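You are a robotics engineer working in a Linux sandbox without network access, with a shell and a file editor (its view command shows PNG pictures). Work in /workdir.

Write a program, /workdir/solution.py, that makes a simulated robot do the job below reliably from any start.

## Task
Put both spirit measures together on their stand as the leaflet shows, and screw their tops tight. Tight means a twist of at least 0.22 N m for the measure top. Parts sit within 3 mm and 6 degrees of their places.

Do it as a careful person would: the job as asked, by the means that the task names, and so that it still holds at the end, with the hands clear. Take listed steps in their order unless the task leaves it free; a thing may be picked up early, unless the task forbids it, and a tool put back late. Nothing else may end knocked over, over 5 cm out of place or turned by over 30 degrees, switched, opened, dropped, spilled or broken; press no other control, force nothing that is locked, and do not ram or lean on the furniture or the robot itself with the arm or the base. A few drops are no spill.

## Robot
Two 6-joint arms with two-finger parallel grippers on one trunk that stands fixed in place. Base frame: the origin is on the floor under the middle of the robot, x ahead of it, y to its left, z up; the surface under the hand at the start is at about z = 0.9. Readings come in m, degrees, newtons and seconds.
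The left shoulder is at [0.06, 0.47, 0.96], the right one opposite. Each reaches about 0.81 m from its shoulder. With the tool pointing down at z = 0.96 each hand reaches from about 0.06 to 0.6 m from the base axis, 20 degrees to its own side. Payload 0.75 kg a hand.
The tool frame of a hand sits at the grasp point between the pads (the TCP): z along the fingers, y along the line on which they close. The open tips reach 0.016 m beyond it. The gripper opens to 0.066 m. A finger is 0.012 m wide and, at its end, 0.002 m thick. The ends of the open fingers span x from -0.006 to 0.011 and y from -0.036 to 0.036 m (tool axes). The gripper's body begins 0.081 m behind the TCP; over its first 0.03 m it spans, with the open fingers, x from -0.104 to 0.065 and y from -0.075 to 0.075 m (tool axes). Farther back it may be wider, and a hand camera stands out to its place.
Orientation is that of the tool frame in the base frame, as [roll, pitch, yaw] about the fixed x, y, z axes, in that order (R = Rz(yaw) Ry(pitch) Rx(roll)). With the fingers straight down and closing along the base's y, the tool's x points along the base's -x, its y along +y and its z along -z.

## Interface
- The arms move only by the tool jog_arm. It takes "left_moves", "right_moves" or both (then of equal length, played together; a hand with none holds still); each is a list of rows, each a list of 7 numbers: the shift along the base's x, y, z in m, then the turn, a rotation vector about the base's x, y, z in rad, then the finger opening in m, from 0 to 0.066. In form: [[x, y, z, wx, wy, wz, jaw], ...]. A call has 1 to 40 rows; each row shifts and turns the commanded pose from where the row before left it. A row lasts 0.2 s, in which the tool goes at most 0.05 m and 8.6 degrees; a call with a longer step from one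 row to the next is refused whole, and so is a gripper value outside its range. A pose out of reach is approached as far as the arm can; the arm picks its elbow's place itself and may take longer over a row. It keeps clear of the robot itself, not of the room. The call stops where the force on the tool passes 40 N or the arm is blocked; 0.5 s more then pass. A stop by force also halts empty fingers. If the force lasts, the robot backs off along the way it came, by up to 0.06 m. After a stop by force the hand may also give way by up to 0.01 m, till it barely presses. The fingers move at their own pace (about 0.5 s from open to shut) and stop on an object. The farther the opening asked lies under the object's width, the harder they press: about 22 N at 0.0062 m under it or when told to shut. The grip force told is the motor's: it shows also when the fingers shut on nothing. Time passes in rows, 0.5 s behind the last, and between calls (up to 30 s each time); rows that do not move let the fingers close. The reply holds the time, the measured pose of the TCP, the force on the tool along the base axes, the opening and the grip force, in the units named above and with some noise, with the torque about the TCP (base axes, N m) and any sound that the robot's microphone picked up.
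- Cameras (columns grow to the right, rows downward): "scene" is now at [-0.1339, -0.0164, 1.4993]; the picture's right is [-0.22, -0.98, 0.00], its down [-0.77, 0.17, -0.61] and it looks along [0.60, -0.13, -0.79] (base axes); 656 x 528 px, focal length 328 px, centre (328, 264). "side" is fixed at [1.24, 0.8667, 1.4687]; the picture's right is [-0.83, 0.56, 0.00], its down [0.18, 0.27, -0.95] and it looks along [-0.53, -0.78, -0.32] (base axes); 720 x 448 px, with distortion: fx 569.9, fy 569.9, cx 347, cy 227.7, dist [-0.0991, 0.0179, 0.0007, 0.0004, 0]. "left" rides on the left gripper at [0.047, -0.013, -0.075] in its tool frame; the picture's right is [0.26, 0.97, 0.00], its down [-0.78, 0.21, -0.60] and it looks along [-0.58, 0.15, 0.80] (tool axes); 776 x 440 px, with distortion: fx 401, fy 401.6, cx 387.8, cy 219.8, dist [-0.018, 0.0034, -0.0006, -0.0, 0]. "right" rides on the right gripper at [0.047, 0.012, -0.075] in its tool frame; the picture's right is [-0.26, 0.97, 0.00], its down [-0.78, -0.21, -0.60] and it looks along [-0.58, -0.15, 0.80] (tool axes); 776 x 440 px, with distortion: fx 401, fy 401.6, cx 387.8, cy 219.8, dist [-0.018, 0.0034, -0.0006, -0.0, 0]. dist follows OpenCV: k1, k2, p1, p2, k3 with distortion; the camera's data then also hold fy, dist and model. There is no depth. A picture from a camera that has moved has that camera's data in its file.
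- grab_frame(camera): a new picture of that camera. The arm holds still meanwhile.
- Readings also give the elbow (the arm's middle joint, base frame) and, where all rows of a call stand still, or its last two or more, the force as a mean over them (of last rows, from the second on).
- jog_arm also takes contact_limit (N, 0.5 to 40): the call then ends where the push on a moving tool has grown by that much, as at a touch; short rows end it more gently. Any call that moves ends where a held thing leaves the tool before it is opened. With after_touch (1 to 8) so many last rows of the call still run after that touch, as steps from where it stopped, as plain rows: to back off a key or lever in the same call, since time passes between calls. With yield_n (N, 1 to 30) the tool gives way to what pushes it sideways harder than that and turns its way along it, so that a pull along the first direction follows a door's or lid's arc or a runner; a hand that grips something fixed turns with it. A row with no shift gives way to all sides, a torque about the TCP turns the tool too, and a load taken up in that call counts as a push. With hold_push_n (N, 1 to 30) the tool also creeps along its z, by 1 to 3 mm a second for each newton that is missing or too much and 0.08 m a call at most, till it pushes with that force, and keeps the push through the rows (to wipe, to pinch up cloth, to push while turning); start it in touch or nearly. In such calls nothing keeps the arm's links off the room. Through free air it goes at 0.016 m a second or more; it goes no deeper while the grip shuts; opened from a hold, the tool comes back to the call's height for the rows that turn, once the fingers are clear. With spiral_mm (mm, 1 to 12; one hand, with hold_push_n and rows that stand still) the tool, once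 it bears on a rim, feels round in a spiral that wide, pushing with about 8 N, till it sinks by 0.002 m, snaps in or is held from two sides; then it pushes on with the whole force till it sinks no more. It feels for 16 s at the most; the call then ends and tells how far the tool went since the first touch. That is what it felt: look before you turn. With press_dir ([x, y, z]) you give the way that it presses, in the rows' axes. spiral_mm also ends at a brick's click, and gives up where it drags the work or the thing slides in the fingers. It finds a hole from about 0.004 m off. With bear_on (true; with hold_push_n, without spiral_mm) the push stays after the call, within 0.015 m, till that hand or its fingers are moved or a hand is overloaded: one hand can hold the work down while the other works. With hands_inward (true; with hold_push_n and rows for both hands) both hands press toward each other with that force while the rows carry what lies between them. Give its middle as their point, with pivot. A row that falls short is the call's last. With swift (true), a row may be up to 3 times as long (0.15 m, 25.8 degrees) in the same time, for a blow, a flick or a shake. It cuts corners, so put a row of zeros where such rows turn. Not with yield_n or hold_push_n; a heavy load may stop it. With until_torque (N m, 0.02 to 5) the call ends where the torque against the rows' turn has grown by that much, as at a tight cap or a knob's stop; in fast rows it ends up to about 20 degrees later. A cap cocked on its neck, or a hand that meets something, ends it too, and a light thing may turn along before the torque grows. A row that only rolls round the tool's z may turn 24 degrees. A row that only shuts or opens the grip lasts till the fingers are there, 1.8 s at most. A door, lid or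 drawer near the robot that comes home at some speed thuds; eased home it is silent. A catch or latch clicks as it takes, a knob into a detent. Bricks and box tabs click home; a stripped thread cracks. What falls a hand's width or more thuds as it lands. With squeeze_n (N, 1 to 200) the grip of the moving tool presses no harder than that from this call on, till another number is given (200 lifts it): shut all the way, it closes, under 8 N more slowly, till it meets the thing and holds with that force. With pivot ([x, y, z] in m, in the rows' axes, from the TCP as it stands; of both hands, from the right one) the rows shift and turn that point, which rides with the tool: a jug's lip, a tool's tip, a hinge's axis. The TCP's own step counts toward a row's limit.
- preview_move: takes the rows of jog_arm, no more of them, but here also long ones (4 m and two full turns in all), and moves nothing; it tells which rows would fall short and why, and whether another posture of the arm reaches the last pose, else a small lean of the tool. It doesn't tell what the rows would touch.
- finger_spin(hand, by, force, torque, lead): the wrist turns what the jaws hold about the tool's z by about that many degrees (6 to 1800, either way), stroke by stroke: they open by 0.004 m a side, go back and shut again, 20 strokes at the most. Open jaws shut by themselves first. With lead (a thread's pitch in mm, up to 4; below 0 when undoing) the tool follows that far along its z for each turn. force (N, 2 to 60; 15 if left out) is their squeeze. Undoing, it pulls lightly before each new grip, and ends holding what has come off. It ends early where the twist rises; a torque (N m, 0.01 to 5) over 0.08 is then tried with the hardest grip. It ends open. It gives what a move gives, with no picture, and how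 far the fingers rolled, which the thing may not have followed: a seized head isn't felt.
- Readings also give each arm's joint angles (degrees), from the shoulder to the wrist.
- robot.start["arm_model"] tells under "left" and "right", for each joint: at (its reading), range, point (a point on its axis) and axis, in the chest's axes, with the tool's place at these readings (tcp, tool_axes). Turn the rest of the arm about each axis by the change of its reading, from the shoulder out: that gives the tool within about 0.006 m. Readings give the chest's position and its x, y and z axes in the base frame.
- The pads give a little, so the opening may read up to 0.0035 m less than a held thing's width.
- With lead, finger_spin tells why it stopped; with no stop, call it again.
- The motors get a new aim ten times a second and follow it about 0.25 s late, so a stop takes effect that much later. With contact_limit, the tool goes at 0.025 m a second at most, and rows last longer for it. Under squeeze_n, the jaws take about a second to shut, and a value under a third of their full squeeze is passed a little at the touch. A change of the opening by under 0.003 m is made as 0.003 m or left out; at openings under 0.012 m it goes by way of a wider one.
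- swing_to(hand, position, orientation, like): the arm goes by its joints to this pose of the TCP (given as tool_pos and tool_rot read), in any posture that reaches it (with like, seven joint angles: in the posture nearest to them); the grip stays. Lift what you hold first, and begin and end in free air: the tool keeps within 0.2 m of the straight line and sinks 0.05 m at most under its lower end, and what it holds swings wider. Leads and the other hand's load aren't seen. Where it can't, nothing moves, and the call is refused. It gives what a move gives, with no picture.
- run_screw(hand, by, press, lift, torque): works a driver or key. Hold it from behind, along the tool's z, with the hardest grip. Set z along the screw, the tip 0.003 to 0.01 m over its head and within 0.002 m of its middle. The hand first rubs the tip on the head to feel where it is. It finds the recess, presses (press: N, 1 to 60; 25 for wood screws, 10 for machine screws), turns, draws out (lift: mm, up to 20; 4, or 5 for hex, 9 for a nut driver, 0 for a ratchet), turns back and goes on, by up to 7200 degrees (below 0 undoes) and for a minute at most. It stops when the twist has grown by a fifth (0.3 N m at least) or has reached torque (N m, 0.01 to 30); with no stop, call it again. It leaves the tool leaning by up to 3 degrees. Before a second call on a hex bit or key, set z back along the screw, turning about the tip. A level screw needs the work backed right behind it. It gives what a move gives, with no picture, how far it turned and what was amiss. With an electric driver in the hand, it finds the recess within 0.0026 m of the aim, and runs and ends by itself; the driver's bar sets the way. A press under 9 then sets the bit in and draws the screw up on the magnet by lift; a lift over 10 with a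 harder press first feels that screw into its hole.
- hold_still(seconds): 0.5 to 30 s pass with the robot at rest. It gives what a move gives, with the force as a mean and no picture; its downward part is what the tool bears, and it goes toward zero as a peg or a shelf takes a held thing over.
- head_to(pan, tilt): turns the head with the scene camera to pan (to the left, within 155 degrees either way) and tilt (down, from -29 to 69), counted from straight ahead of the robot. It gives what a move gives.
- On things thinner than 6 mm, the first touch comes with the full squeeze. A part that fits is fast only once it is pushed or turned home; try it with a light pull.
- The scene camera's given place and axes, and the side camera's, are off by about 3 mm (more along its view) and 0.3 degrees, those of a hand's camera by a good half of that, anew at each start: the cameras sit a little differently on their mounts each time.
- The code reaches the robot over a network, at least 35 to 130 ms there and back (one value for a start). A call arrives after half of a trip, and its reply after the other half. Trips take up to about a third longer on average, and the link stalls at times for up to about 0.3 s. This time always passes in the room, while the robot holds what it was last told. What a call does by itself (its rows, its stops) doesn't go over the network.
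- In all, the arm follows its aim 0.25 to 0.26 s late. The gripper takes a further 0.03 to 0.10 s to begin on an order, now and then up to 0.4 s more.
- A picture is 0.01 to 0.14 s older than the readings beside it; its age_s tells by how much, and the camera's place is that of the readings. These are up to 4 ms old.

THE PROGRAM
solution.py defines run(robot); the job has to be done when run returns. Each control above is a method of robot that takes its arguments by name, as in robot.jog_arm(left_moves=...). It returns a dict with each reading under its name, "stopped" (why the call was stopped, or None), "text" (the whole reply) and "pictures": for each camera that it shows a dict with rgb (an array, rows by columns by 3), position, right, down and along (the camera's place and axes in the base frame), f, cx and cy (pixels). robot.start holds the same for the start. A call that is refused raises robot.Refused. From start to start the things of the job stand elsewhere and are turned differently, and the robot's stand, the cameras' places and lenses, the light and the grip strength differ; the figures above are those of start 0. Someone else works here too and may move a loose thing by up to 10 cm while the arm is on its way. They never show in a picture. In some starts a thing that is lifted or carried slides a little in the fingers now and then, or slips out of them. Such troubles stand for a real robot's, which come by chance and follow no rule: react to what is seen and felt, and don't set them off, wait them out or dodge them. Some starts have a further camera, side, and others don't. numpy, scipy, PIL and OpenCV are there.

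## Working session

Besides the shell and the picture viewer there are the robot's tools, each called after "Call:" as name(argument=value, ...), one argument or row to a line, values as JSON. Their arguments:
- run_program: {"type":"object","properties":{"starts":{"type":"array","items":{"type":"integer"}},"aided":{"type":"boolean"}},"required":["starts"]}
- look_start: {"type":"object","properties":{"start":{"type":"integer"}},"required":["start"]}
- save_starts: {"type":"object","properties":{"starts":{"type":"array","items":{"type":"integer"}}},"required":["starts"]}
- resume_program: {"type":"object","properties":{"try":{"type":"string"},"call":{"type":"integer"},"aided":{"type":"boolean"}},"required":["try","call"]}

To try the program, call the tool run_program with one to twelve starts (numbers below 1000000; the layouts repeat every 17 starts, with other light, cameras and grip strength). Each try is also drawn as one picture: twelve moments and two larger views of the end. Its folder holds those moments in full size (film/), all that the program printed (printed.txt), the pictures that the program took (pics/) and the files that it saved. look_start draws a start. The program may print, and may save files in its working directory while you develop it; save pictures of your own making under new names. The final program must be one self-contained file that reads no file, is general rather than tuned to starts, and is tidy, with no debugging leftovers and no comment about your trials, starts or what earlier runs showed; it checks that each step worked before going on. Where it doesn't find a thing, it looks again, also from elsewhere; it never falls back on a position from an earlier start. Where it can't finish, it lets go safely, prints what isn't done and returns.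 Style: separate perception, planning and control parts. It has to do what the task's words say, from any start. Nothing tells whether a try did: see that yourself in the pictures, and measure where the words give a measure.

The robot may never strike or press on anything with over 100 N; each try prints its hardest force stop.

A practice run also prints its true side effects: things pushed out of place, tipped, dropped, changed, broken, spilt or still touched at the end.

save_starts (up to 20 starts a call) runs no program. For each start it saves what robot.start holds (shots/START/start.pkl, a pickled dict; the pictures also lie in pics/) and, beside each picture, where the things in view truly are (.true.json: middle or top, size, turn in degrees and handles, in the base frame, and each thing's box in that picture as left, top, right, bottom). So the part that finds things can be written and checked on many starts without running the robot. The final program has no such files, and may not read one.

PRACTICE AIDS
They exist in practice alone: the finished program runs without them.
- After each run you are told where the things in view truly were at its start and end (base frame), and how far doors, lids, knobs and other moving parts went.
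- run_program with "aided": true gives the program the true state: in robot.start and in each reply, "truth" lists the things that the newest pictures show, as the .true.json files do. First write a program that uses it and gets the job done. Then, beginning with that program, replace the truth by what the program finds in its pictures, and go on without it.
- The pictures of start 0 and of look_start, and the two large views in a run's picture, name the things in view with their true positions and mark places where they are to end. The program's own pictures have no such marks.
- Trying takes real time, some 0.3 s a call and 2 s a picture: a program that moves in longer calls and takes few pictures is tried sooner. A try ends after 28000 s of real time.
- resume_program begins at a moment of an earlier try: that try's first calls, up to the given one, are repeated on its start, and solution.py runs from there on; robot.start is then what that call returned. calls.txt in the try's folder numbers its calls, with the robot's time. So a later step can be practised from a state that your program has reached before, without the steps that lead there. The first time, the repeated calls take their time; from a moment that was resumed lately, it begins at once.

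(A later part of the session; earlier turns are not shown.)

```bash
cd /workdir; cat src/f_arm.py; cat src/d_world2.py
```

```text
# ======================================================================================
# Control
# ======================================================================================

class Setback(Exception):
    """Something did not go as planned; it is worth another try."""


class Bump(Setback):
    """A move was stopped."""


class Stuck(Exception):
    """The job cannot be finished."""


def sag_of(joints):
    """By how much the command leads the soft joints to hold the arm up."""
    upper, lower = np.sin(joints[1]), np.sin(joints[1] + joints[2])
    return -np.array([0, 0.016 * upper + 0.012 * lower, 0.006 * lower, 0, 0, 0])


class Arm:
    """Moves one arm through true poses, making up for the sag and the friction of its joints."""

    PLAY = np.array([3.0, 15.0, 6.0, 2.0, 3.0, 2.0]) * 1e-3    # command needed to start a joint

    def __init__(self, robot, rig, hand):
        self.robot, self.rig, self.hand = robot, rig, hand
        self.reply = self.command = self.slack = self.parked = None
        self.opening = FULL_OPENING
        self.load = ()          # the kind of the part in the fingers, and its frame in the tool's axes
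        self.accept(robot.start, restart=True)

    @property
    def joints(self):
        return inverse_kinematics(SHOULDER[self.hand], told_pose(self.reply, self.hand))

    @property
    def tool(self):
        return self.rig.true_tool(self.hand, self.joints)

    @property
    def part(self):
        """The frame of the part that it holds."""
        return self.tool @ self.load[1]

    @property
    def gap(self):
        return self.reply[self.hand + "_finger_gap"]

    @property
    def twist(self):
        """The torque with which the wrist rolls clockwise."""
        return -self.tool[:3, 2] @ self.reply[self.hand + "_torque"]

    @property
    def lead(self):
        """By how much the command is ahead of the hand."""
        return difference(told_pose(self.reply, self.hand), self.command)

    def accept(self, reply, restart=False):
        """Takes in a reply; after a stop the robot holds the pose that it has reached."""
        self.reply, self.parked = reply, False
        if restart or reply["stopped"]:
            self.command = forward_kinematics(SHOULDER[self.hand], self.joints + sag_of(self.joints))
            self.slack = np.zeros(6)

    def jog(self, rows, **options):
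        moves = [[*map(float, row), float(self.opening)] for row in rows]
        self.accept(self.robot.jog_arm(**{self.hand + "_moves": moves}, **options), "hold_push_n" in options)

    def follow(self, poses, rest=1, **options):
        """Goes through closely spaced poses."""
        shoulder, previous, rows = SHOULDER[self.hand], self.joints, []
        bias = inverse_kinematics(shoulder, self.command) - previous - sag_of(previous) - self.slack
        for joints in self.rig.joints_for(self.hand, np.array(poses)):
            self.slack = np.clip(self.slack + 12 * wrap(joints - previous), -self.PLAY, self.PLAY)
            command = forward_kinematics(shoulder, joints + sag_of(joints) + self.slack + bias)
            step = difference(self.command, command)
            count = int(max(length(step[:3]) / 0.048, length(step[3:]) / (8.4 * DEG))) + 1
            rows += [step / count] * count
            self.command, previous = command, joints
        rows += [np.zeros(6)] * rest
        for first in range(0, len(rows), 40):
            self.jog(rows[first:first + 40], **options)
            if self.reply["stopped"]:
                raise Bump(self.reply["stopped"])

    def move(self, target, pace=0.02, rest=1, **options):
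        """Goes along a straight line, by pace in each row."""
        self.follow(between(self.tool, target, pace)[1:], rest, **options)

    def settle(self, target, point, margin, tries=5):
        """Swings the wrist alone, which sticks least, until a point of the tool is over its place in the target."""
        for _ in range(tries):
            tool = self.tool
            wrist, nose = apply(tool, [(0, 0, -WRIST_TO_TCP), point])
            miss = (apply(target, point) - nose)[:2]
            if length(miss) < margin:
                break
            if length(miss) > 4 * MM:
                self.move(target, rest=2)
                continue
            swing = Rotation.from_rotvec(np.array([-miss[1], miss[0], 0]) / (nose - wrist)[2]).as_matrix()
            self.follow([pose(wrist + swing @ (tool[:3, 3] - wrist), swing @ tool[:3, :3])])

    def reach(self, target, point, margin, leeway=2 * MM):
        """Comes down to a pose in steps, since a long one tends to overshoot."""
        self.move(raised(target, 6 * MM), 0.01, 2)
        self.settle(raised(target, 6 * MM), point, 2 * MM, 2)
        for _ in range(3):
            self.move(target, 0.003, 2)
            self.settle(target, point, margin)
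            if abs(self.tool[2, 3] - target[2, 3]) < leeway:
                break

    def ease(self, lead):
        """Takes the command back to a lead that it had before, so that the hand stops pushing."""
        self.jog([(lead - self.lead) / 3] * 3)

    def set_fingers(self, opening, **options):
        self.opening = min(opening, FULL_OPENING)
        self.jog([np.zeros(6)] * 2, **options)

    def press(self, force, **options):
        """Creeps straight down until it pushes with a force."""
        self.jog([np.zeros(6)] * 2, hold_push_n=force, press_dir=[0, 0, -1], **options)

    def roll(self, angle, pace=8 * DEG, rest=2, **options):
        """Rolls the wrist clockwise by an angle; tells whether a torque has stopped it."""
        angles = np.linspace(0, angle, int(abs(angle) / pace) + 2)[1:]
        try:
            self.follow(self.tool @ pose(np.zeros((len(angles), 3)), turn(2, angles)), rest, **options)
        except Bump:
            if "the torque grew" not in self.reply["stopped"]:
                raise
        return bool(self.reply["stopped"])

    def look(self):
        view = View(self.robot.grab_frame(camera=self.hand)["pictures"][self.hand], self.hand, self.gap)
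        view.blockers.append((blinkers(self.gap), inverse(self.rig.camera_on_hand(self.hand))))
        return view


class Bench:
    """What is known about the table: the stand, the parts on its rods, and the loose parts."""

    def __init__(self, rig):
        self.rig = rig
        self.stand = None
        self.loose = []
        self.stacks = {rod: [] for rod in RODS}
        self.holders = []       # places of the rails on which the seal rings are laid out
        self.bare = None        # points where the table may be used
        self.unknown = None     # points where it may not
        self.span = 0.605       # how far to either side the room is known to be free

    @contextmanager
    def supposing(self, thing, place):
        """Lets a thing stand upright at another place for a while."""
        before = thing.place, thing.rest
        thing.place, thing.rest = place, UPRIGHT
        try:
            yield
        finally:
            thing.place, thing.rest = before

    def seen_from(self, view, frame):
        return inverse(self.rig.camera(view)) @ frame

    def assembly(self):
        """The shape of the stand with the parts on its rods, but for the clear ones."""
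        return STAND.shape + [solid for rod in RODS for kind in self.stacks[rod] if kind is not rod.chamber
                              for solid in moved(kind.shape, rod.at(rod.seats[kind]))]

    def behind_stand(self, view):
        """The view, with the stand and its parts counted among what blocks it."""
        return view.behind(self.assembly(), self.seen_from(view, self.stand.frame))

    def behind_others(self, view, thing):
        """The view, with the stand and the neighbours of a thing counted among what blocks it."""
        view = self.behind_stand(view)
        for other in self.loose:
            if other is not thing and other.distance(thing.place) < 0.12:
                view = view.behind(other.kind.envelope, self.seen_from(view, other.frame))
        return view

    def of_kind(self, kind):
        return [thing for thing in self.loose if thing.kind is kind]

    def missing(self, kind):
        return kind.count - len(self.of_kind(kind)) - sum(kind in stack for stack in self.stacks.values())

    # ---- the stand

    def find_stand(self, view):
        """Searches the table for the stand; one that was known keeps facing the same way."""
        finds = search_table(view, self.rig.camera(view), STAND, UPRIGHT, (0.2, -0.4), (0.75, 0.4), keep=3)
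        if not finds or finds[0][0] < (0.45 if self.stand else 0.7):
            return False
        place = finds[0][1].place
        if self.stand:
            place[2] = self.stand.place[2] + wrap(place[2] - self.stand.place[2], np.pi)
        if not (self.stand and any(self.unmoved(found.place) for merit, found in finds if merit > finds[0][0] - 0.1)):
            self.stand = Thing(STAND, place, UPRIGHT)
        return True

    def unmoved(self, place):
        """Whether a rough place of the stand agrees with the known one."""
        return self.stand.distance(place) < 0.012 and abs(wrap(place[2] - self.stand.place[2], np.pi)) < 6 * DEG

    def stand_seen_by(self, *hands):
        return any(sighting.hand in hands and sighting.thing is self.stand for sighting in self.rig.sightings)

    def learn_fingers(self, view):
        """Sights the hand's own fingers, which tells how the camera sits on it."""
        frame = inverse(self.rig.camera_on_hand(view.hand))
        fit = locate(view.unblocked(), [FingerTips(view.opening)], frame, doubt_of(frame, 2 * MM, 0.004))
        if fit.support > 0.7:
            self.rig.record(view, None, fit)
            self.rig.adjust()

    def learn_arm(self, view):
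        """Sights the stand with an arm whose errors may still be large."""
        frame = self.seen_from(view, self.stand.frame)
        swing = np.vstack([np.cross(np.eye(3), frame[:3, 3] + (0, 0, 0.08)).T, np.eye(3)])
        known = any(s.hand == view.hand and s.thing for s in self.rig.sightings)
        doubt = swing @ swing.T * (0.02 if known else 0.035) ** 2 + doubt_of(frame, 0.005, 0.003, 0.02)
        fit = locate(view, STAND.shape, frame, doubt, trials=12000)
        if fit.support > 0.6:
            self.rig.record(view, self.stand, fit)
            self.rig.adjust(6)
        return fit.support > 0.6

    def face_stand(self, views):
        """Settles which of the rods is the tall one; tells whether the stand had to be turned round."""
        tip = [Tube(SHORT_ROD.tip / MM + 3, TALL_ROD.tip / MM, 3)]
        lead = 0
        for view in views:
            for side in (1, -1):
                frame = self.seen_from(view, self.stand.frame @ pose((side * TALL_ROD.offset, 0, 0)))
                fit = fit_shape(view, tip, frame, doubt_of(frame, 0.5 * MM, 0.005), (4, 3, 2))
                lead += side * (fit.support - 0.4) * (fit.share > 0.6)
        self.stand.place[2] += np.pi * (lead < 0)
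        return lead < 0

    def fit_stand(self, view, shift, spin):
        frame = self.seen_from(view, self.stand.frame)
        doubt = doubt_of(frame, (shift, shift, 0.7 * MM), 0.2 * DEG, spin)
        return locate(view, self.assembly(), frame, doubt, trials=int(400 * shift / MM), starts=2 + (shift > 3 * MM))

    def rods_moved(self, view, fit):
        """By how much a fit has the rods away from where they were thought to be."""
        rods = [rod.at(0.1) for rod in RODS]
        return length((apply(self.rig.camera(view) @ fit.frame, rods) - apply(self.stand.frame, rods))[:, :2]).max()

    def track_stand(self, view):
        """Sights the stand near its known place; tells whether it is there."""
        fit = self.fit_stand(view, 1.5 * MM, 0.7 * DEG)
        if fit.support < 0.6:
            fit = max(fit, self.fit_stand(view, 10 * MM, 7 * DEG), key=lambda fit: fit.support)
        if fit.support < 0.5 or fit.share < 0.4:
            return False
        if self.rods_moved(view, fit) > 1.5 * MM:
            self.stand = Thing(STAND, place_of(self.rig.camera(view) @ fit.frame), UPRIGHT)
        self.rig.record(view, self.stand, fit)
        self.rig.adjust(3)
        return True

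    def stand_in_place(self, view):
        """Whether a picture that shows only some of the stand agrees with its known place."""
        fit = self.fit_stand(view, 1.5 * MM, 0.7 * DEG)
        return fit.share < 0.1 or fit.support > 0.3 and self.rods_moved(view, fit) < 6 * MM

    def dragged(self, rod, shift):
        self.stand = Thing(STAND, trail(self.stand.place, rod, shift)[-1], UPRIGHT)

    def sight_mounted(self, view, kind, rod):
        """Fits a part on its rod, seated or not: its merit, and its frame as seen from its seat."""
        seat = self.seen_from(view, self.stand.frame @ pose(rod.at(rod.seats[kind])))
        view, spin = self.behind_stand(view), 6 * DEG if kind.period else 0.01 * DEG
        tilt = 10 * DEG if kind is RING else 3 * DEG
        fit = locate(view, kind.shape, seat, doubt_of(seat, (0.7 * MM, 0.7 * MM, 2 * MM), 1.5 * DEG, spin), 800, 2)
        for lift in sorted({min(max(rim - rod.seats[kind], 0), 0.03) for rim in rod.rims(kind)} | {6 * MM}):
            doubt = doubt_of(seat, (1.5 * MM, 1.5 * MM, 4 * MM), tilt, 3 * spin)
            high = locate(view, kind.shape, seat @ pose((0, 0, lift)), doubt, 2000, 2)
            fit = high if high.support > fit.support + 0.08 and high.share > 0.3 else fit
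        return fit.support / kind.contrast * (fit.share > 0.3), inverse(seat) @ fit.frame

    def note_stuck(self, kind, rod, frame):
        """Counts a part that is on its rod, but not on its seat, among the loose ones."""
        frame = self.stand.frame @ pose(rod.at(rod.seats[kind])) @ frame
        self.loose.append(Thing(kind, place_of(frame), pose((0, 0, frame[2, 3] - TABLE)), rod))

    # ---- parts in the hand

    def sight_held(self, view, kind, held):
        """A held part's frame in the tool's axes as the picture has it."""
        camera = self.rig.camera_on_hand(view.hand)
        frame, axes = inverse(camera) @ held, inverse(camera)
        fits = []
        for shift, lean, tilt in ((0.7 * MM, 0.4 * DEG, 1.2 * DEG), (3 * MM, 1.5 * DEG, 6 * DEG)):
            doubt = doubt_of(axes, (shift, 0.3 * MM, shift), (lean, tilt), 0.4 * DEG)
            doubt += doubt_of(frame, 0, 0, 2 * tilt * bool(kind.period))
            fits.append(locate(view, kind.gripped, frame, doubt, trials=1500, starts=2))
        steady, slid = fits
        if slid.support > steady.support + (0.2 if kind in (SPRING, RING) else 0.08):     # coils and bends mislead
            return camera @ slid.frame
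        return held if kind is SPRING else camera @ steady.frame

    # ---- loose parts

    def sight(self, view, thing, spread=3 * MM):
        """Fits a loose thing near its known place; returns the merit and the fit."""
        spin = 4 * DEG if thing.oriented else 0.01 * DEG
        doubt = doubt_of(self.seen_from(view, pose()), (spread, spread, 1.5 * MM), 0.5 * DEG, spin)
        fit = locate(view, thing.kind.shape, self.seen_from(view, thing.frame), doubt, trials=500, starts=1)
        return merit_of(view, thing, fit), fit

    def seen_in_place(self, view, thing):
        """The fit of a thing whose outline shows at its known place, better than a lookalike's; or None."""
        view = self.behind_others(view, thing)
        rivals = [Thing(kind, thing.place, thing.rest) for kind in lookalikes(thing.kind)]
        fit, *others = [self.sight(view, guess)[1] for guess in [thing] + rivals]
        needed = max([0.6] + [other.support / rival.kind.contrast - 0.15 for rival, other in zip(rivals, others)])
        return fit if fit.support > needed * thing.kind.contrast and fit.share > 0.3 else None

    def confirm(self, view, thing):
        """Sights a thing from close by; if it is not there, it is struck off."""
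        fit = self.seen_in_place(view, thing)
        if fit is None:
            self.loose.remove(thing)
            return False
        if thing.distance((self.rig.camera(view) @ fit.frame @ inverse(thing.rest))[:3, 3]) > 2 * MM:
            self.rig.forget(thing)
        if not thing.rod:
            self.rig.record(view, thing, fit)
            self.rig.adjust(3)
        return True

    def review(self, view, point):
        """Looks for parts that have been moved into the surroundings of a point; tells whether there are any."""
        camera, free, changed = self.rig.camera(view), self.behind_stand(view), False
        for thing in [thing for thing in self.loose if thing.distance(point) < 0.2 and not thing.rod]:
            low = np.maximum(point[:2] - 0.1, thing.place[:2] - 0.11)
            high = np.minimum(point[:2] + 0.1, thing.place[:2] + 0.11)
            for merit, found in search_table(free, camera, thing.kind, thing.rest, low, high, keep=3):
                strange = all(other.distance(found.place) > 0.015 for other in self.loose)
                if merit > 0.8 and strange and not self.seen_in_place(view, thing):
                    self.rig.forget(thing)
                    thing.place, changed = found.place, True
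        return changed

    def discover(self, views, low, high, needed=0.8):
        """Adds the missing parts that the views agree on; returns those that they leave in doubt."""
        views = [self.behind_stand(view) for view in views]
        finds = [find for view in views for kind in PARTS if self.missing(kind) for rest in rests_of(kind)
                 for find in search_table(view, self.rig.camera(view), kind, rest, low, high) if find[0] > 0.55]
        looks = {}
        for _, thing in sorted(finds, key=lambda find: -find[0]):
            if not any(other.kind is thing.kind and other.rest is thing.rest and other.distance(thing.place) < 0.012
                       for other in looks):
                looks[thing] = []
        for view, thing in itertools.product(views, looks):
            frame = self.seen_from(view, thing.frame)
            if length(frame[:3, 3]) < 0.55 and view.shows(apply(frame, thing.kind.skin)).mean() > 0.5:
                looks[thing].append((view, *self.sight(view, thing)))
        ranked = sorted(looks, key=lambda thing: -rating(looks[thing]))
        for thing in ranked:
            if rating(looks[thing]) > needed and self.lacks(thing):
                self.loose.append(thing)
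                for view, merit, fit in looks[thing]:
                    if merit > 0.7:
                        self.rig.record(view, thing, fit)
        self.rig.adjust(5)
        self.span = max([self.span] + [abs(thing.place[1]) + 0.065 for thing in self.loose])
        self._note_holders()
        return [thing for thing in ranked if rating(looks[thing]) > 0.5 and self.lacks(thing)]

    def lacks(self, thing):
        """Whether such a part is missing, and its place is not taken."""
        room = min(thing.kind.radius, 0.02) - 0.005
        return self.missing(thing.kind) and all(other.distance(thing.place) > min(other.kind.radius, 0.02) + room
                                                for other in self.loose)

    def _note_holders(self):
        rings = [thing.place[:2] for thing in self.loose if thing.on_rails]
        along = self.holders[0][2] if self.holders else np.pi / 2
        if len(rings) == 2:
            self.holders, along = [], np.arctan2(*(rings[0] - rings[1])[::-1])
        self.holders += [np.r_[ring, along] for ring in rings
                         if all(length(ring - place[:2]) > 0.01 for place in self.holders)]

    def covers(self, view, points):
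        """Which of some points of the table the view shows well enough to find a part there."""
        into, view = inverse(self.rig.camera(view)), self.behind_stand(view)
        corners = np.array([(1, 1, 0), (1, -1, 1), (-1, -1, 0), (-1, 1, 1)]) * 0.018
        return np.all([view.shows(apply(into, points + corner)) for corner in corners]
                      + [length(apply(into, points)) < 0.42], 0)

    def chart(self, views):
        """Marks out the bare table among the parts."""
        known = np.vstack([apply(thing.frame, thing.kind.skin)[:, :2] for thing in self.loose + [self.stand]])
        grid = np.stack(np.meshgrid(np.arange(10, 85), np.arange(-85, 86)), -1).reshape(-1, 2) * 0.01
        middles = [thing.place[:2] for thing in self.loose] + list(apply(self.stand.frame, STAND.skin)[:, :2])
        sides = ConvexHull(middles).equations
        among = (grid @ sides[:, :2].T + sides[:, 2]).max(1) < 0.022
        plain = cKDTree(known).query(grid)[0] < 0.02
        for view in views:
            points = apply(inverse(self.rig.camera(view)), np.c_[grid, np.full(len(grid), TABLE)])
            tints = view.tints_at(points)
            plain |= view.shows(points) & (points[:, 2] > 0.05) & (tints[:, 0] > -0.5) & (length(tints[:, 1:]) < 0.06)
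        self.bare, self.unknown = grid[among & plain], grid[~(among & plain)]


def seated(kind, frame):
    """Whether a part's frame, as seen from its seat, is low, level and straight enough."""
    askew = abs(wrap(heading(frame), kind.period)) if kind.period else 0
    return frame[2, 3] < 2.5 * MM and frame[2, 2] > np.cos(6 * DEG) and askew < 4 * DEG


def rating(looks):
    """The mean merit of some looks at a thing, the near and free ones counting most."""
    merits = [merit for _, merit, _ in looks] + [0.4]
    return np.average(merits, weights=[fit.share * 0.3 / length(fit.frame[:3, 3]) for _, _, fit in looks] + [0.25])


def lookalikes(kind):
    return [other for other in PARTS if other is not kind and not other.period
            and length(np.subtract(other.colour, kind.colour) / kind.spread) < 3]


def rests_of(kind):
    return [ON_RAILS, UPRIGHT] if kind is RING else [UPRIGHT]
```

```bash
cd /workdir; cat src/b_models.py; cat src/d_world.py | head -80; cat tools/harness.py; cat solution.py
```

```text
# ======================================================================================
# Models of the gripper, the parts and the stand
# ======================================================================================

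FULL_OPENING = 0.066
PAD = np.array([3, 0, 10]) * MM         # middle of the pads, in the tool's axes
LENS = np.array([47, 0, -75]) * MM      # about where the hand's camera is
FINGER_CORNERS = [(-1.7, 0, 16), (7.9, 0, 16), (-1.7, 2.7, 16), (7.9, 2.7, 16), (-33, 4, -81),
                  (28, 4, -81), (-33, 43, -81), (28, 43, -81)]
CARRIAGE_CORNERS = [(-15, 12, -38), (20, 12, -38), (-15, 90, -38), (20, 90, -38),
                    (-15, 2, -81), (30, 2, -81), (-15, 90, -81), (30, 90, -81)]
FINGER = {side: Hull(np.multiply(FINGER_CORNERS, (1, side, 1))) for side in (1, -1)}
CARRIAGE = {side: Hull(np.multiply(CARRIAGE_CORNERS, (1, side, 1))) for side in (1, -1)}
GRIPPER_BODY = [Box((-36, 40), (-75, 75), (-150, -81)), Box((-104, 0), (-45, 45), (-160, -104)),
                Box((30, 68), (-36, 36), (-120, -66)), Box((-45, 45), (-45, 45), (-245, -150))]
FOREARM_RADIUS = 0.04


def fingers(opening):
    return [FINGER[side].moved(np.array([0, side * opening / 2, 0])) for side in (1, -1)]


def blinkers(opening):
    """All that blocks the view of a hand's own camera."""
    return fingers(opening) + [CARRIAGE[side].moved(np.array([0, side * opening / 2, 0]))
                               for side in (1, -1)]


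class FingerTips:
    """The edges of the open fingers that stand out in the hand's own picture."""

    CORNERS = np.array([(-16.36, 4.03, -26.1), (-1.66, -0.17, 15.87), (7.91, -0.17, 15.87),
                        (7.91, 2.56, 15.87), (16.73, 20.2, -26.1)]) * MM

    def __init__(self, opening):
        sides = [(self.CORNERS + (0, opening / 2, 0)) * (1, side, 1) for side in (1, -1)]
        self.lines = [corners[[i, i + 1]] for corners in sides for i in (0, 1, 3)]

    def edges(self, eye, step):
        return along_lines(self.lines, step)

    def hides(self, points, eye):
        return np.zeros(len(points), bool)


@dataclass(eq=False)
class Kind:
    """A sort of part. Its frame is the middle of its underside, with z along its bore."""
    name: str
    shape: list
    grip: tuple                 # height and width at which it is gripped, in millimetres
    colour: tuple               # log brightness, redness and yellowness against the table
    spread: tuple               # how much these vary
    contrast: float = 0.75      # share of its outline that shows as edges
    count: int = 2
    period: float = 0.0         # turn after which it looks the same again; 0 if it is round
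    squash: float = 1.0         # share of its width that is left of it in a grip

    def __post_init__(self):
        self.skin = skin(self.shape, 4 * MM)
        self.height = self.skin[:, 2].max()
        self.radius = length(self.skin[:, :2]).max()
        self.width = self.grip[1] * MM
        self.girth = 2 * max(solid.radius for solid in self.shape if isinstance(solid, Tube))
        self.gripped = self.shape if self.squash == 1 else [Oval(self.shape[0], self.squash)]
        self.envelope = [Hull(self.skin * (1, self.squash, 1) / MM)]
        core = self.skin[length(self.skin[:, :2]) < (0.013 if self.period == np.pi else 0.033)]
        inward = (0.7, 0.7, 1) if self.height > 0.01 else 1
        self.probes = core[np.linspace(0, len(core) - 1, 14).astype(int)] * inward


BLACK = (-1.33, 0.025, 0.055), (0.22, 0.025, 0.035)
GLASSY = (-0.26, -0.07, -0.042), (0.12, 0.018, 0.022)
BAR = Kind("push bar", [Tube(0, 12.5, 12, bore=7.3), RoundedBox((8, 42.5), (-3.6, 3.6), (1.5, 9.5)),
                        RoundedBox((-42.5, -8), (-3.6, 3.6), (1.5, 9.5))], (8, 24), *BLACK, period=np.pi)
SPRING = Kind("spring", [Tube(0, 18, 8.9, bore=7)], (9, 18), (-0.48, -0.01, -0.01), (0.14, 0.015, 0.014), 0.7)
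BODY = Kind("valve body", [Tube(0, 8.5, 13.5, 21.1, 3.4), Tube(8.5, 14, 21.1, bore=3.4),
                           Tube(14, 23, 16.4, bore=3.4), Tube(23, 26, 16.4, 14.5, 3.4)], (22.5, 32.8), *BLACK)
RING = Kind("seal ring", [Tube(0, 5, 21.2, bore=17)], (4, 42.4), (-0.97, 0.85, 0.5), (0.2, 0.22, 0.16), 0.85,
            squash=0.5)
PLUNGER = Kind("plunger", [Tube(0, 4.5, 10.8, bore=3.4), Tube(4.5, 20, 6.9, bore=3.4)], (16, 13.8),
               (-0.32, 0.0, 0.022), (0.14, 0.015, 0.014), 0.8)
SHORT_CHAMBER = Kind("short chamber", [Tube(0, 42, 20.2, bore=16.7, clear=True)], (22, 40.4), *GLASSY, 0.55, 1)
TALL_CHAMBER = Kind("tall chamber", [Tube(0, 68, 20.2, bore=16.7, clear=True)], (30, 40.4), *GLASSY, 0.55, 1)
TOP = Kind("measure top", [Tube(0, 13, 22.2), Tube(13, 35.6, 6.9)], (9.5, 44.4), *BLACK)
CORK = Kind("cork collar", [Tube(0, 21, 12.4, 10.1, 7.2)], (9, 24), (-0.78, 0.23, 0.41), (0.18, 0.05, 0.08), 0.85)
PARTS = [BAR, SPRING, BODY, RING, PLUNGER, SHORT_CHAMBER, TALL_CHAMBER, TOP, CORK]
UPRIGHT, ON_RAILS = pose(), pose((0, 0, 13 * MM))      # how parts rest; the rings are laid out on rails
RAILS = skin([Box((-14, 14), (-27, 27), (0, 13))], 4 * MM)
SLEEVE_TOP, SPIGOT_TOP = 52 * MM, 79 * MM
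LEAD_IN = 12 * MM               # by how much a part clears a rod before it is lowered onto it


@dataclass(eq=False)
class Rod:
    name: str
    offset: float               # from the middle of the stand, along its length
    tip: float                  # height of its end above the table
    chamber: Kind

    def __post_init__(self):
        lid = 72 * MM + self.chamber.height
        self.seats = {BAR: 22 * MM, SPRING: 34.5 * MM, BODY: 53 * MM, RING: 67 * MM, PLUNGER: SPIGOT_TOP,
                      self.chamber: 72 * MM, TOP: lid, CORK: lid + 13 * MM}
        self.shape = moved([Tube(22, 52, 6.5), Tube(52, self.tip / MM - 0.3, 3)], self.at(0))

    def at(self, height):
        """A point on this rod, in the frame of the stand."""
        return np.array([self.offset, 0, height])

    def rims(self, kind):
        """The heights of the edges on which a part can catch on its way down."""
        if kind in (BAR, SPRING):
            return [self.tip, SLEEVE_TOP]
        if kind in (RING, self.chamber):
            return [SPIGOT_TOP]
        return [self.summit(kind)]

    def summit(self, kind):
        """The height over which a part has to be lifted."""
        return self.seats[TOP] + TOP.height if kind is CORK else self.tip


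SHORT_ROD = Rod("25 ml", -52 * MM, 126 * MM, SHORT_CHAMBER)
TALL_ROD = Rod("50 ml", 52 * MM, 152 * MM, TALL_CHAMBER)
RODS = [SHORT_ROD, TALL_ROD]
STAND = Kind("measure stand", [Box((-94.8, 94.8), (-34.5, 34.5), (0, 21.8))] + SHORT_ROD.shape + TALL_ROD.shape,
             (38, 13), (-0.5, -0.03, -0.05), (0.6, 0.1, 0.1), count=1, period=2 * np.pi)
LEAFLET = [(kind, rod) for kind in PARTS for rod in RODS if kind in rod.seats]


def on_table(place):
    place = np.asarray(place, float)
    return pose(place * (1, 1, 0) + (0, 0, TABLE), turn(2, place[..., 2]))


def place_of(frame):
    return np.r_[frame[:2, 3], heading(frame)]


def trail(place, rod, shift):
    """The places that the stand goes through when one rod is drawn along: it swings round like a trailer."""
    point, yaw, places = apply(on_table(place), rod.at(0))[:2], place[2], [place]
    count = int(np.ceil(length(shift) / 0.01))
    for _ in range(count):
        point = point + shift / count
        yaw += np.sign(rod.offset) * (shift / count) @ turn(2, yaw)[:2, 1] / 0.147
        places.append(np.r_[point - rod.offset * turn(2, yaw)[:2, 0], yaw])
    return places


def told_pose(reply, hand):
    rotation = Rotation.from_euler("xyz", reply[hand + "_tool_rot"], degrees=True)
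    return pose(reply[hand + "_tool_pos"], rotation.as_matrix())


@dataclass(eq=False)
class Thing:
    """Something that stands on the table."""
    kind: Kind
    place: np.ndarray           # x, y and heading
    rest: np.ndarray            # its frame as seen from that place
    rod: Rod = None             # the rod on which it has got stuck, if any

    @property
    def oriented(self):
        """Whether its heading shows."""
        return bool(self.kind.period) or abs(self.rest[2, 2]) < 0.99

    @property
    def on_rails(self):
        return self.rest is ON_RAILS

    @property
    def lift(self):
        """How far it has to be raised before it may be moved sideways."""
        return self.rod.summit(self.kind) + LEAD_IN - self.rest[2, 3] if self.rod else 0.035

    def distance(self, point):
        return length(self.place[:2] - point[:2])

    @property
    def frame(self):
        return on_table(self.place) @ self.rest


@dataclass
class Sighting:
    hand: str
    joints: np.ndarray
    thing: Thing                # None for the hand's own fingers
    frame: np.ndarray
    evidence: np.ndarray


class Rig:
    """Learns how the arms truly stand from what their cameras see.

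    Each arm has 15 unknowns: six joint offsets, the shift of its shoulder, and the nudge of its
    camera on the hand. They are solved for together with the places of all things sighted.
    """

    SPREAD = np.r_[[0.02, 0.007, 0.007, 0.05, 0.025, 0.03], [4 * MM] * 3, [2 * MM] * 3, [0.004] * 3]
    FLOOR = np.diag(np.r_[[0.15 * MM] * 3, [0.002] * 3] ** 2)

    def __init__(self, start):
        self.mount = {hand: inverse(told_pose(start, hand)) @ View(start["pictures"][hand]).told
                      for hand in HANDS}
        self.errors = {hand: np.zeros(15) for hand in HANDS}
        self.sightings = []

"""Dev only: logging, overlays and checkpoints round the real program."""
import pickle,os,time,functools,traceback
import numpy as np,cv2,lib
from lib import *
from rec import Rec,say
np.set_printoptions(precision=1,suppress=True,linewidth=200)
def consts():
    C={('K',k.name):k for k in PARTS+[STAND]}|{('R',r.name):r for r in RODS}
    for k in PARTS:
        for i,r in enumerate(rests_of(k)): C['rest',k.name,i]=r
    return C
def save(obj,robot,name):
    ids={id(v):k for k,v in consts().items()};ids[id(robot)]=('robot',)
    class P(pickle.Pickler):
        def persistent_id(s,o): return ids.get(id(o))
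    with open(name+'.ck','wb') as f: P(f).dump(obj)
def restore(path,robot):
    C=consts()
    class U(pickle.Unpickler):
        def persistent_load(s,k): return robot if k==('robot',) else C[k]
    return U(open(path,'rb')).load()
def overlay(view,items,name=None,crop=None,zoom=1):
    im=cv2.resize(np.ascontiguousarray(view.picture.rgb[...,::-1]),None,fx=zoom,fy=zoom,interpolation=cv2.INTER_CUBIC)
    for shape,frame,col in items:
        p,n,s=view.outline(shape,frame,4.0)
        for u in view.project(apply(frame,p)): cv2.circle(im,tuple(int(v) for v in (u+.5)*zoom),0 if zoom<2 else 1,col,-1)
    if crop: im=im[crop[1]*zoom:crop[3]*zoom,crop[0]*zoom:crop[2]*zoom]
    if name: cv2.imwrite(name,im,[cv2.IMWRITE_JPEG_QUALITY,92])
    return im
G={};U=np.r_[[MM]*3,[DEG]*3]
def hook(cls,name,before=None,after=None):
    f=getattr(cls,name)
    @functools.wraps(f)
    def g(*a,**k):
        c=before(*a,**k) if before else None
        try: r=f(*a,**k)
        except (Setback,Stuck) as e:
            if not hasattr(e,'told'): e.told=1;log('!!',type(e).__name__,name,str(e)[:160])
            raise
        if after: after(r,c,*a,**k)
        return r
    setattr(cls,name,g)
def log(*a): r=G['robot'];say(f"{r.n:4d} {r.clock:5.0f}",*a)
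def shot(v,items,tag): overlay(v,items,f"o{G['robot'].n:04d}_{tag}.jpg")
def truth(kind,p,rad=.05):
    return [(t['centre'],t['yaw'],t['tilt']) for t in G['robot'].last.get('truth',[]) if t['name']==kind.name and length(np.array(t['centre'][:2])-p[:2])<rad]
def instrument():
    GREEN=(0,255,0);loc=lib.locate
    def locate(*a,**k): f=loc(*a,**k);G.setdefault('fits',[]).append(f);G['fits']=G['fits'][-4:];return f
    lib.locate=locate
    def ck(j,tag):
        if not j.loaded_arm(): save(j,G['robot'],f"c{G['robot'].n:04d}")
        log('==',tag)
    hook(Job,'mount',lambda j,k,r:k in j.bench.stacks[r] or ck(j,f'{k.name} {r.name}'))
    hook(Job,'bring_stand',lambda j:j.planner.within_reach(j.main,j.bench.stand.place,.003) or ck(j,'bring'))
    hook(Job,'survey',after=lambda r,c,j:log('survey',len(j.bench.loose),j.bench.stand.place*(1000,1000,1/DEG),f'cpu {time.process_time():.0f}'))
    hook(Bench,'discover',lambda b,*a:len(b.loose),lambda r,c,b,v,*a:log('  discover',len(v),[t.kind.name for t in b.loose[c:]] if len(b.loose)-c<4 else len(b.loose)-c,'doubt',[(t.kind.name,t.place[:2]*1000) for t in r[:3]]))
    hook(Job,'search',lambda j,k,*a:log('?? search',k.name),lambda r,c,j,k,*a:log('   found after',len(r),[(t.place*(1000,1000,1/DEG),t.rest[2,2:].round(3).tolist()) for t in j.bench.of_kind(k)]))
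    hook(Job,'pick_up',lambda j,p:log('pick',p.thing.kind.name,p.hand,p.thing.place[:2]*1000,stance_of(p.hand,p.frame@p.grasp)[3:]/DEG),lambda r,c,j,p:None)
    hook(Job,'set_down',after=lambda r,c,j,*a,**k:log('  down',j.bench.loose[-1].place[:2]*1000))
    hook(Job,'drag',lambda j,r,h,w,s:log('drag',h,r.name,s*1000) or j.bench.stand.place.copy(),lambda r,c,j,*a:log('  dragged',(j.bench.stand.place-c)*(1000,1000,1/DEG)))
    hook(Bench,'review',after=lambda r,c,b,v,p:r and (log('!! review: moved near',p[:2]*1000),shot(v,[(t.kind.shape,b.seen_from(v,t.frame),GREEN) for t in b.loose],'review')))
    hook(Arm,'accept',lambda a,r,restart=False:r.get('stopped') and not restart and 'torque grew' not in r['stopped'] and log('!! stop',r['stopped'][:100]))
    hook(Job,'put_on',lambda j,a,r:save(j,G['robot'],f"c{G['robot'].n:04d}p") if a.load[0] in (TOP,RING,CORK) else None)
    for n in ('advance','finish','look_at_load','shift_stand'): hook(Job,n)
    hook(Job,'draw_back',lambda j:log('  draw back'))
    def off(j,a):
        p=apply(inverse(j.bench.stand.frame),a.part[:3,3]);p[0]-=np.sign(p[0])*.052;return p/MM
    hook(Job,'pass_rim',lambda j,a,rim,d:off(j,a),lambda r,c,j,a,rim,d:log('  rim',f'{rim/MM:.0f}',c-(0,0,rim/MM),'->',off(j,a)-(0,0,rim/MM)))
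    hook(Job,'let_go',lambda j,a,r:log('  let go',off(j,a) if length(off(j,a)[:2])<20 else f'z {j.height_of(a)/MM:.1f}',f'gap {a.gap/MM:.1f}') if a.load else 0)
    def told(r,c,a,*x,**k):
        t=[l for l in a.reply['text'].split('\n') if not l.startswith(('left_','right_','chest','head','clock','right joints','left joints','stopped'))]
        log('  ~',f"{a.reply['clock']-c[0]:.0f}s dz {(a.tool[2,3]-c[1])/MM:.1f}",str(a.reply['stopped'])[:110],t)
    def topst(j,a,rod,tag): log('  '+tag,(a.tool[:3,3]-apply(j.bench.stand.frame,rod.at(rod.seats[TOP])))/MM,f'q6 {a.joints[5]/DEG:.0f} gap {a.gap/MM:.1f} tw {a.twist:.2f}')
    hook(Job,'grip_top',lambda j,a,rod,y:G.update(top=(j,a,rod)),lambda r,c,j,a,rod,y:topst(j,a,rod,'grip'))
    hook(Arm,'roll',after=lambda r,c,a,ang,*x,**k:topst(*G['top'],f' roll {ang/DEG:.0f} {"STOP"*r}'))
    hook(Arm,'reach',lambda *a:G['robot'].n,lambda r,c,a,t,p,*x:log('  reach',G['robot'].n-c,(apply(a.tool,p)-apply(t,p))/MM))
    for n in ('press',): hook(Arm,n,lambda a,*x,**k:(a.reply['clock'],a.tool[2,3]),told)
    def conf(r,c,b,v,t):
        L=lookalikes(t.kind);F=G['fits'][-1-len(L):];f=F[0];m=f.support/t.kind.contrast;log('  see',f'{m:.2f}',*[f'({o.support/k.contrast:.2f})' for o,k in zip(F[1:],L)],((b.rig.camera(v)@f.frame)[:3,3]-c[:3,3])/MM,'' if r else truth(t.kind,t.place,.15));shot(v,[(t.kind.shape,f.frame,GREEN)],'see')
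    hook(Bench,'confirm',lambda b,v,t:t.frame,conf)
    def held(r,c,b,v,k,h):
        if r is None: log('  held NONE');shot(v,[],'held');return
        log('  held',*[f'{f.support:.2f}' for f in G['fits'][-2:]],difference(np.eye(4),inverse(h)@r)/U,f'gap {v.opening/MM:.1f}');shot(v,[(k.gripped,inverse(b.rig.camera_on_hand(v.hand))@r,GREEN)],'held')
    hook(Bench,'sight_held',after=held)
    def st(r,c,b,v,s,sp): log('  stand',f'{s/MM:.0f}mm sup {r.support:.2f} share {r.share:.2f} off {b.rods_moved(v,r)/MM:.1f}',f'yaw {wrap(heading(b.rig.camera(v)@r.frame)-b.stand.place[2])/DEG:.1f}');shot(v,[(b.assembly(),r.frame,(0,0,255))],'stand')
    hook(Bench,'fit_stand',after=st)
    def mo(r,c,b,v,k,rod,*a,**kw):
        log('  seat',f'{r[0]:.2f}',difference(np.eye(4),r[1])/U,truth(k,apply(b.stand.frame,rod.at(0)),.03));shot(b.behind_stand(v),[(k.shape,b.seen_from(v,b.stand.frame@pose(rod.at(rod.seats[k])))@r[1],GREEN)],'seat')
    hook(Bench,'sight_mounted',after=mo)
def main(robot,checkpoint=None,body=None):
    robot=G['robot']=Rec(robot);instrument()
    if checkpoint:
        job=restore('/workdir/runs/'+checkpoint+'.ck',robot);job.__dict__.setdefault('put_over',None);robot.n=int(os.path.basename(checkpoint)[1:5])
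        Job.__init__=lambda j,r:j.__dict__.update(job.__dict__);Job.survey=lambda j:None
    if body: Job.work=body
    try: lib.run(robot)
    except Exception: say(traceback.format_exc());print('CRASH')
    log('end',f'cpu {time.process_time():.0f}')
import os; os.environ['OMP_NUM_THREADS']=os.environ['OPENBLAS_NUM_THREADS']='1'
import sys; sys.path[:0]=['/workdir','/workdir/tools']
import harness,lib
lib.cv2.setNumThreads(1)
def run(robot): harness.main(robot)
```

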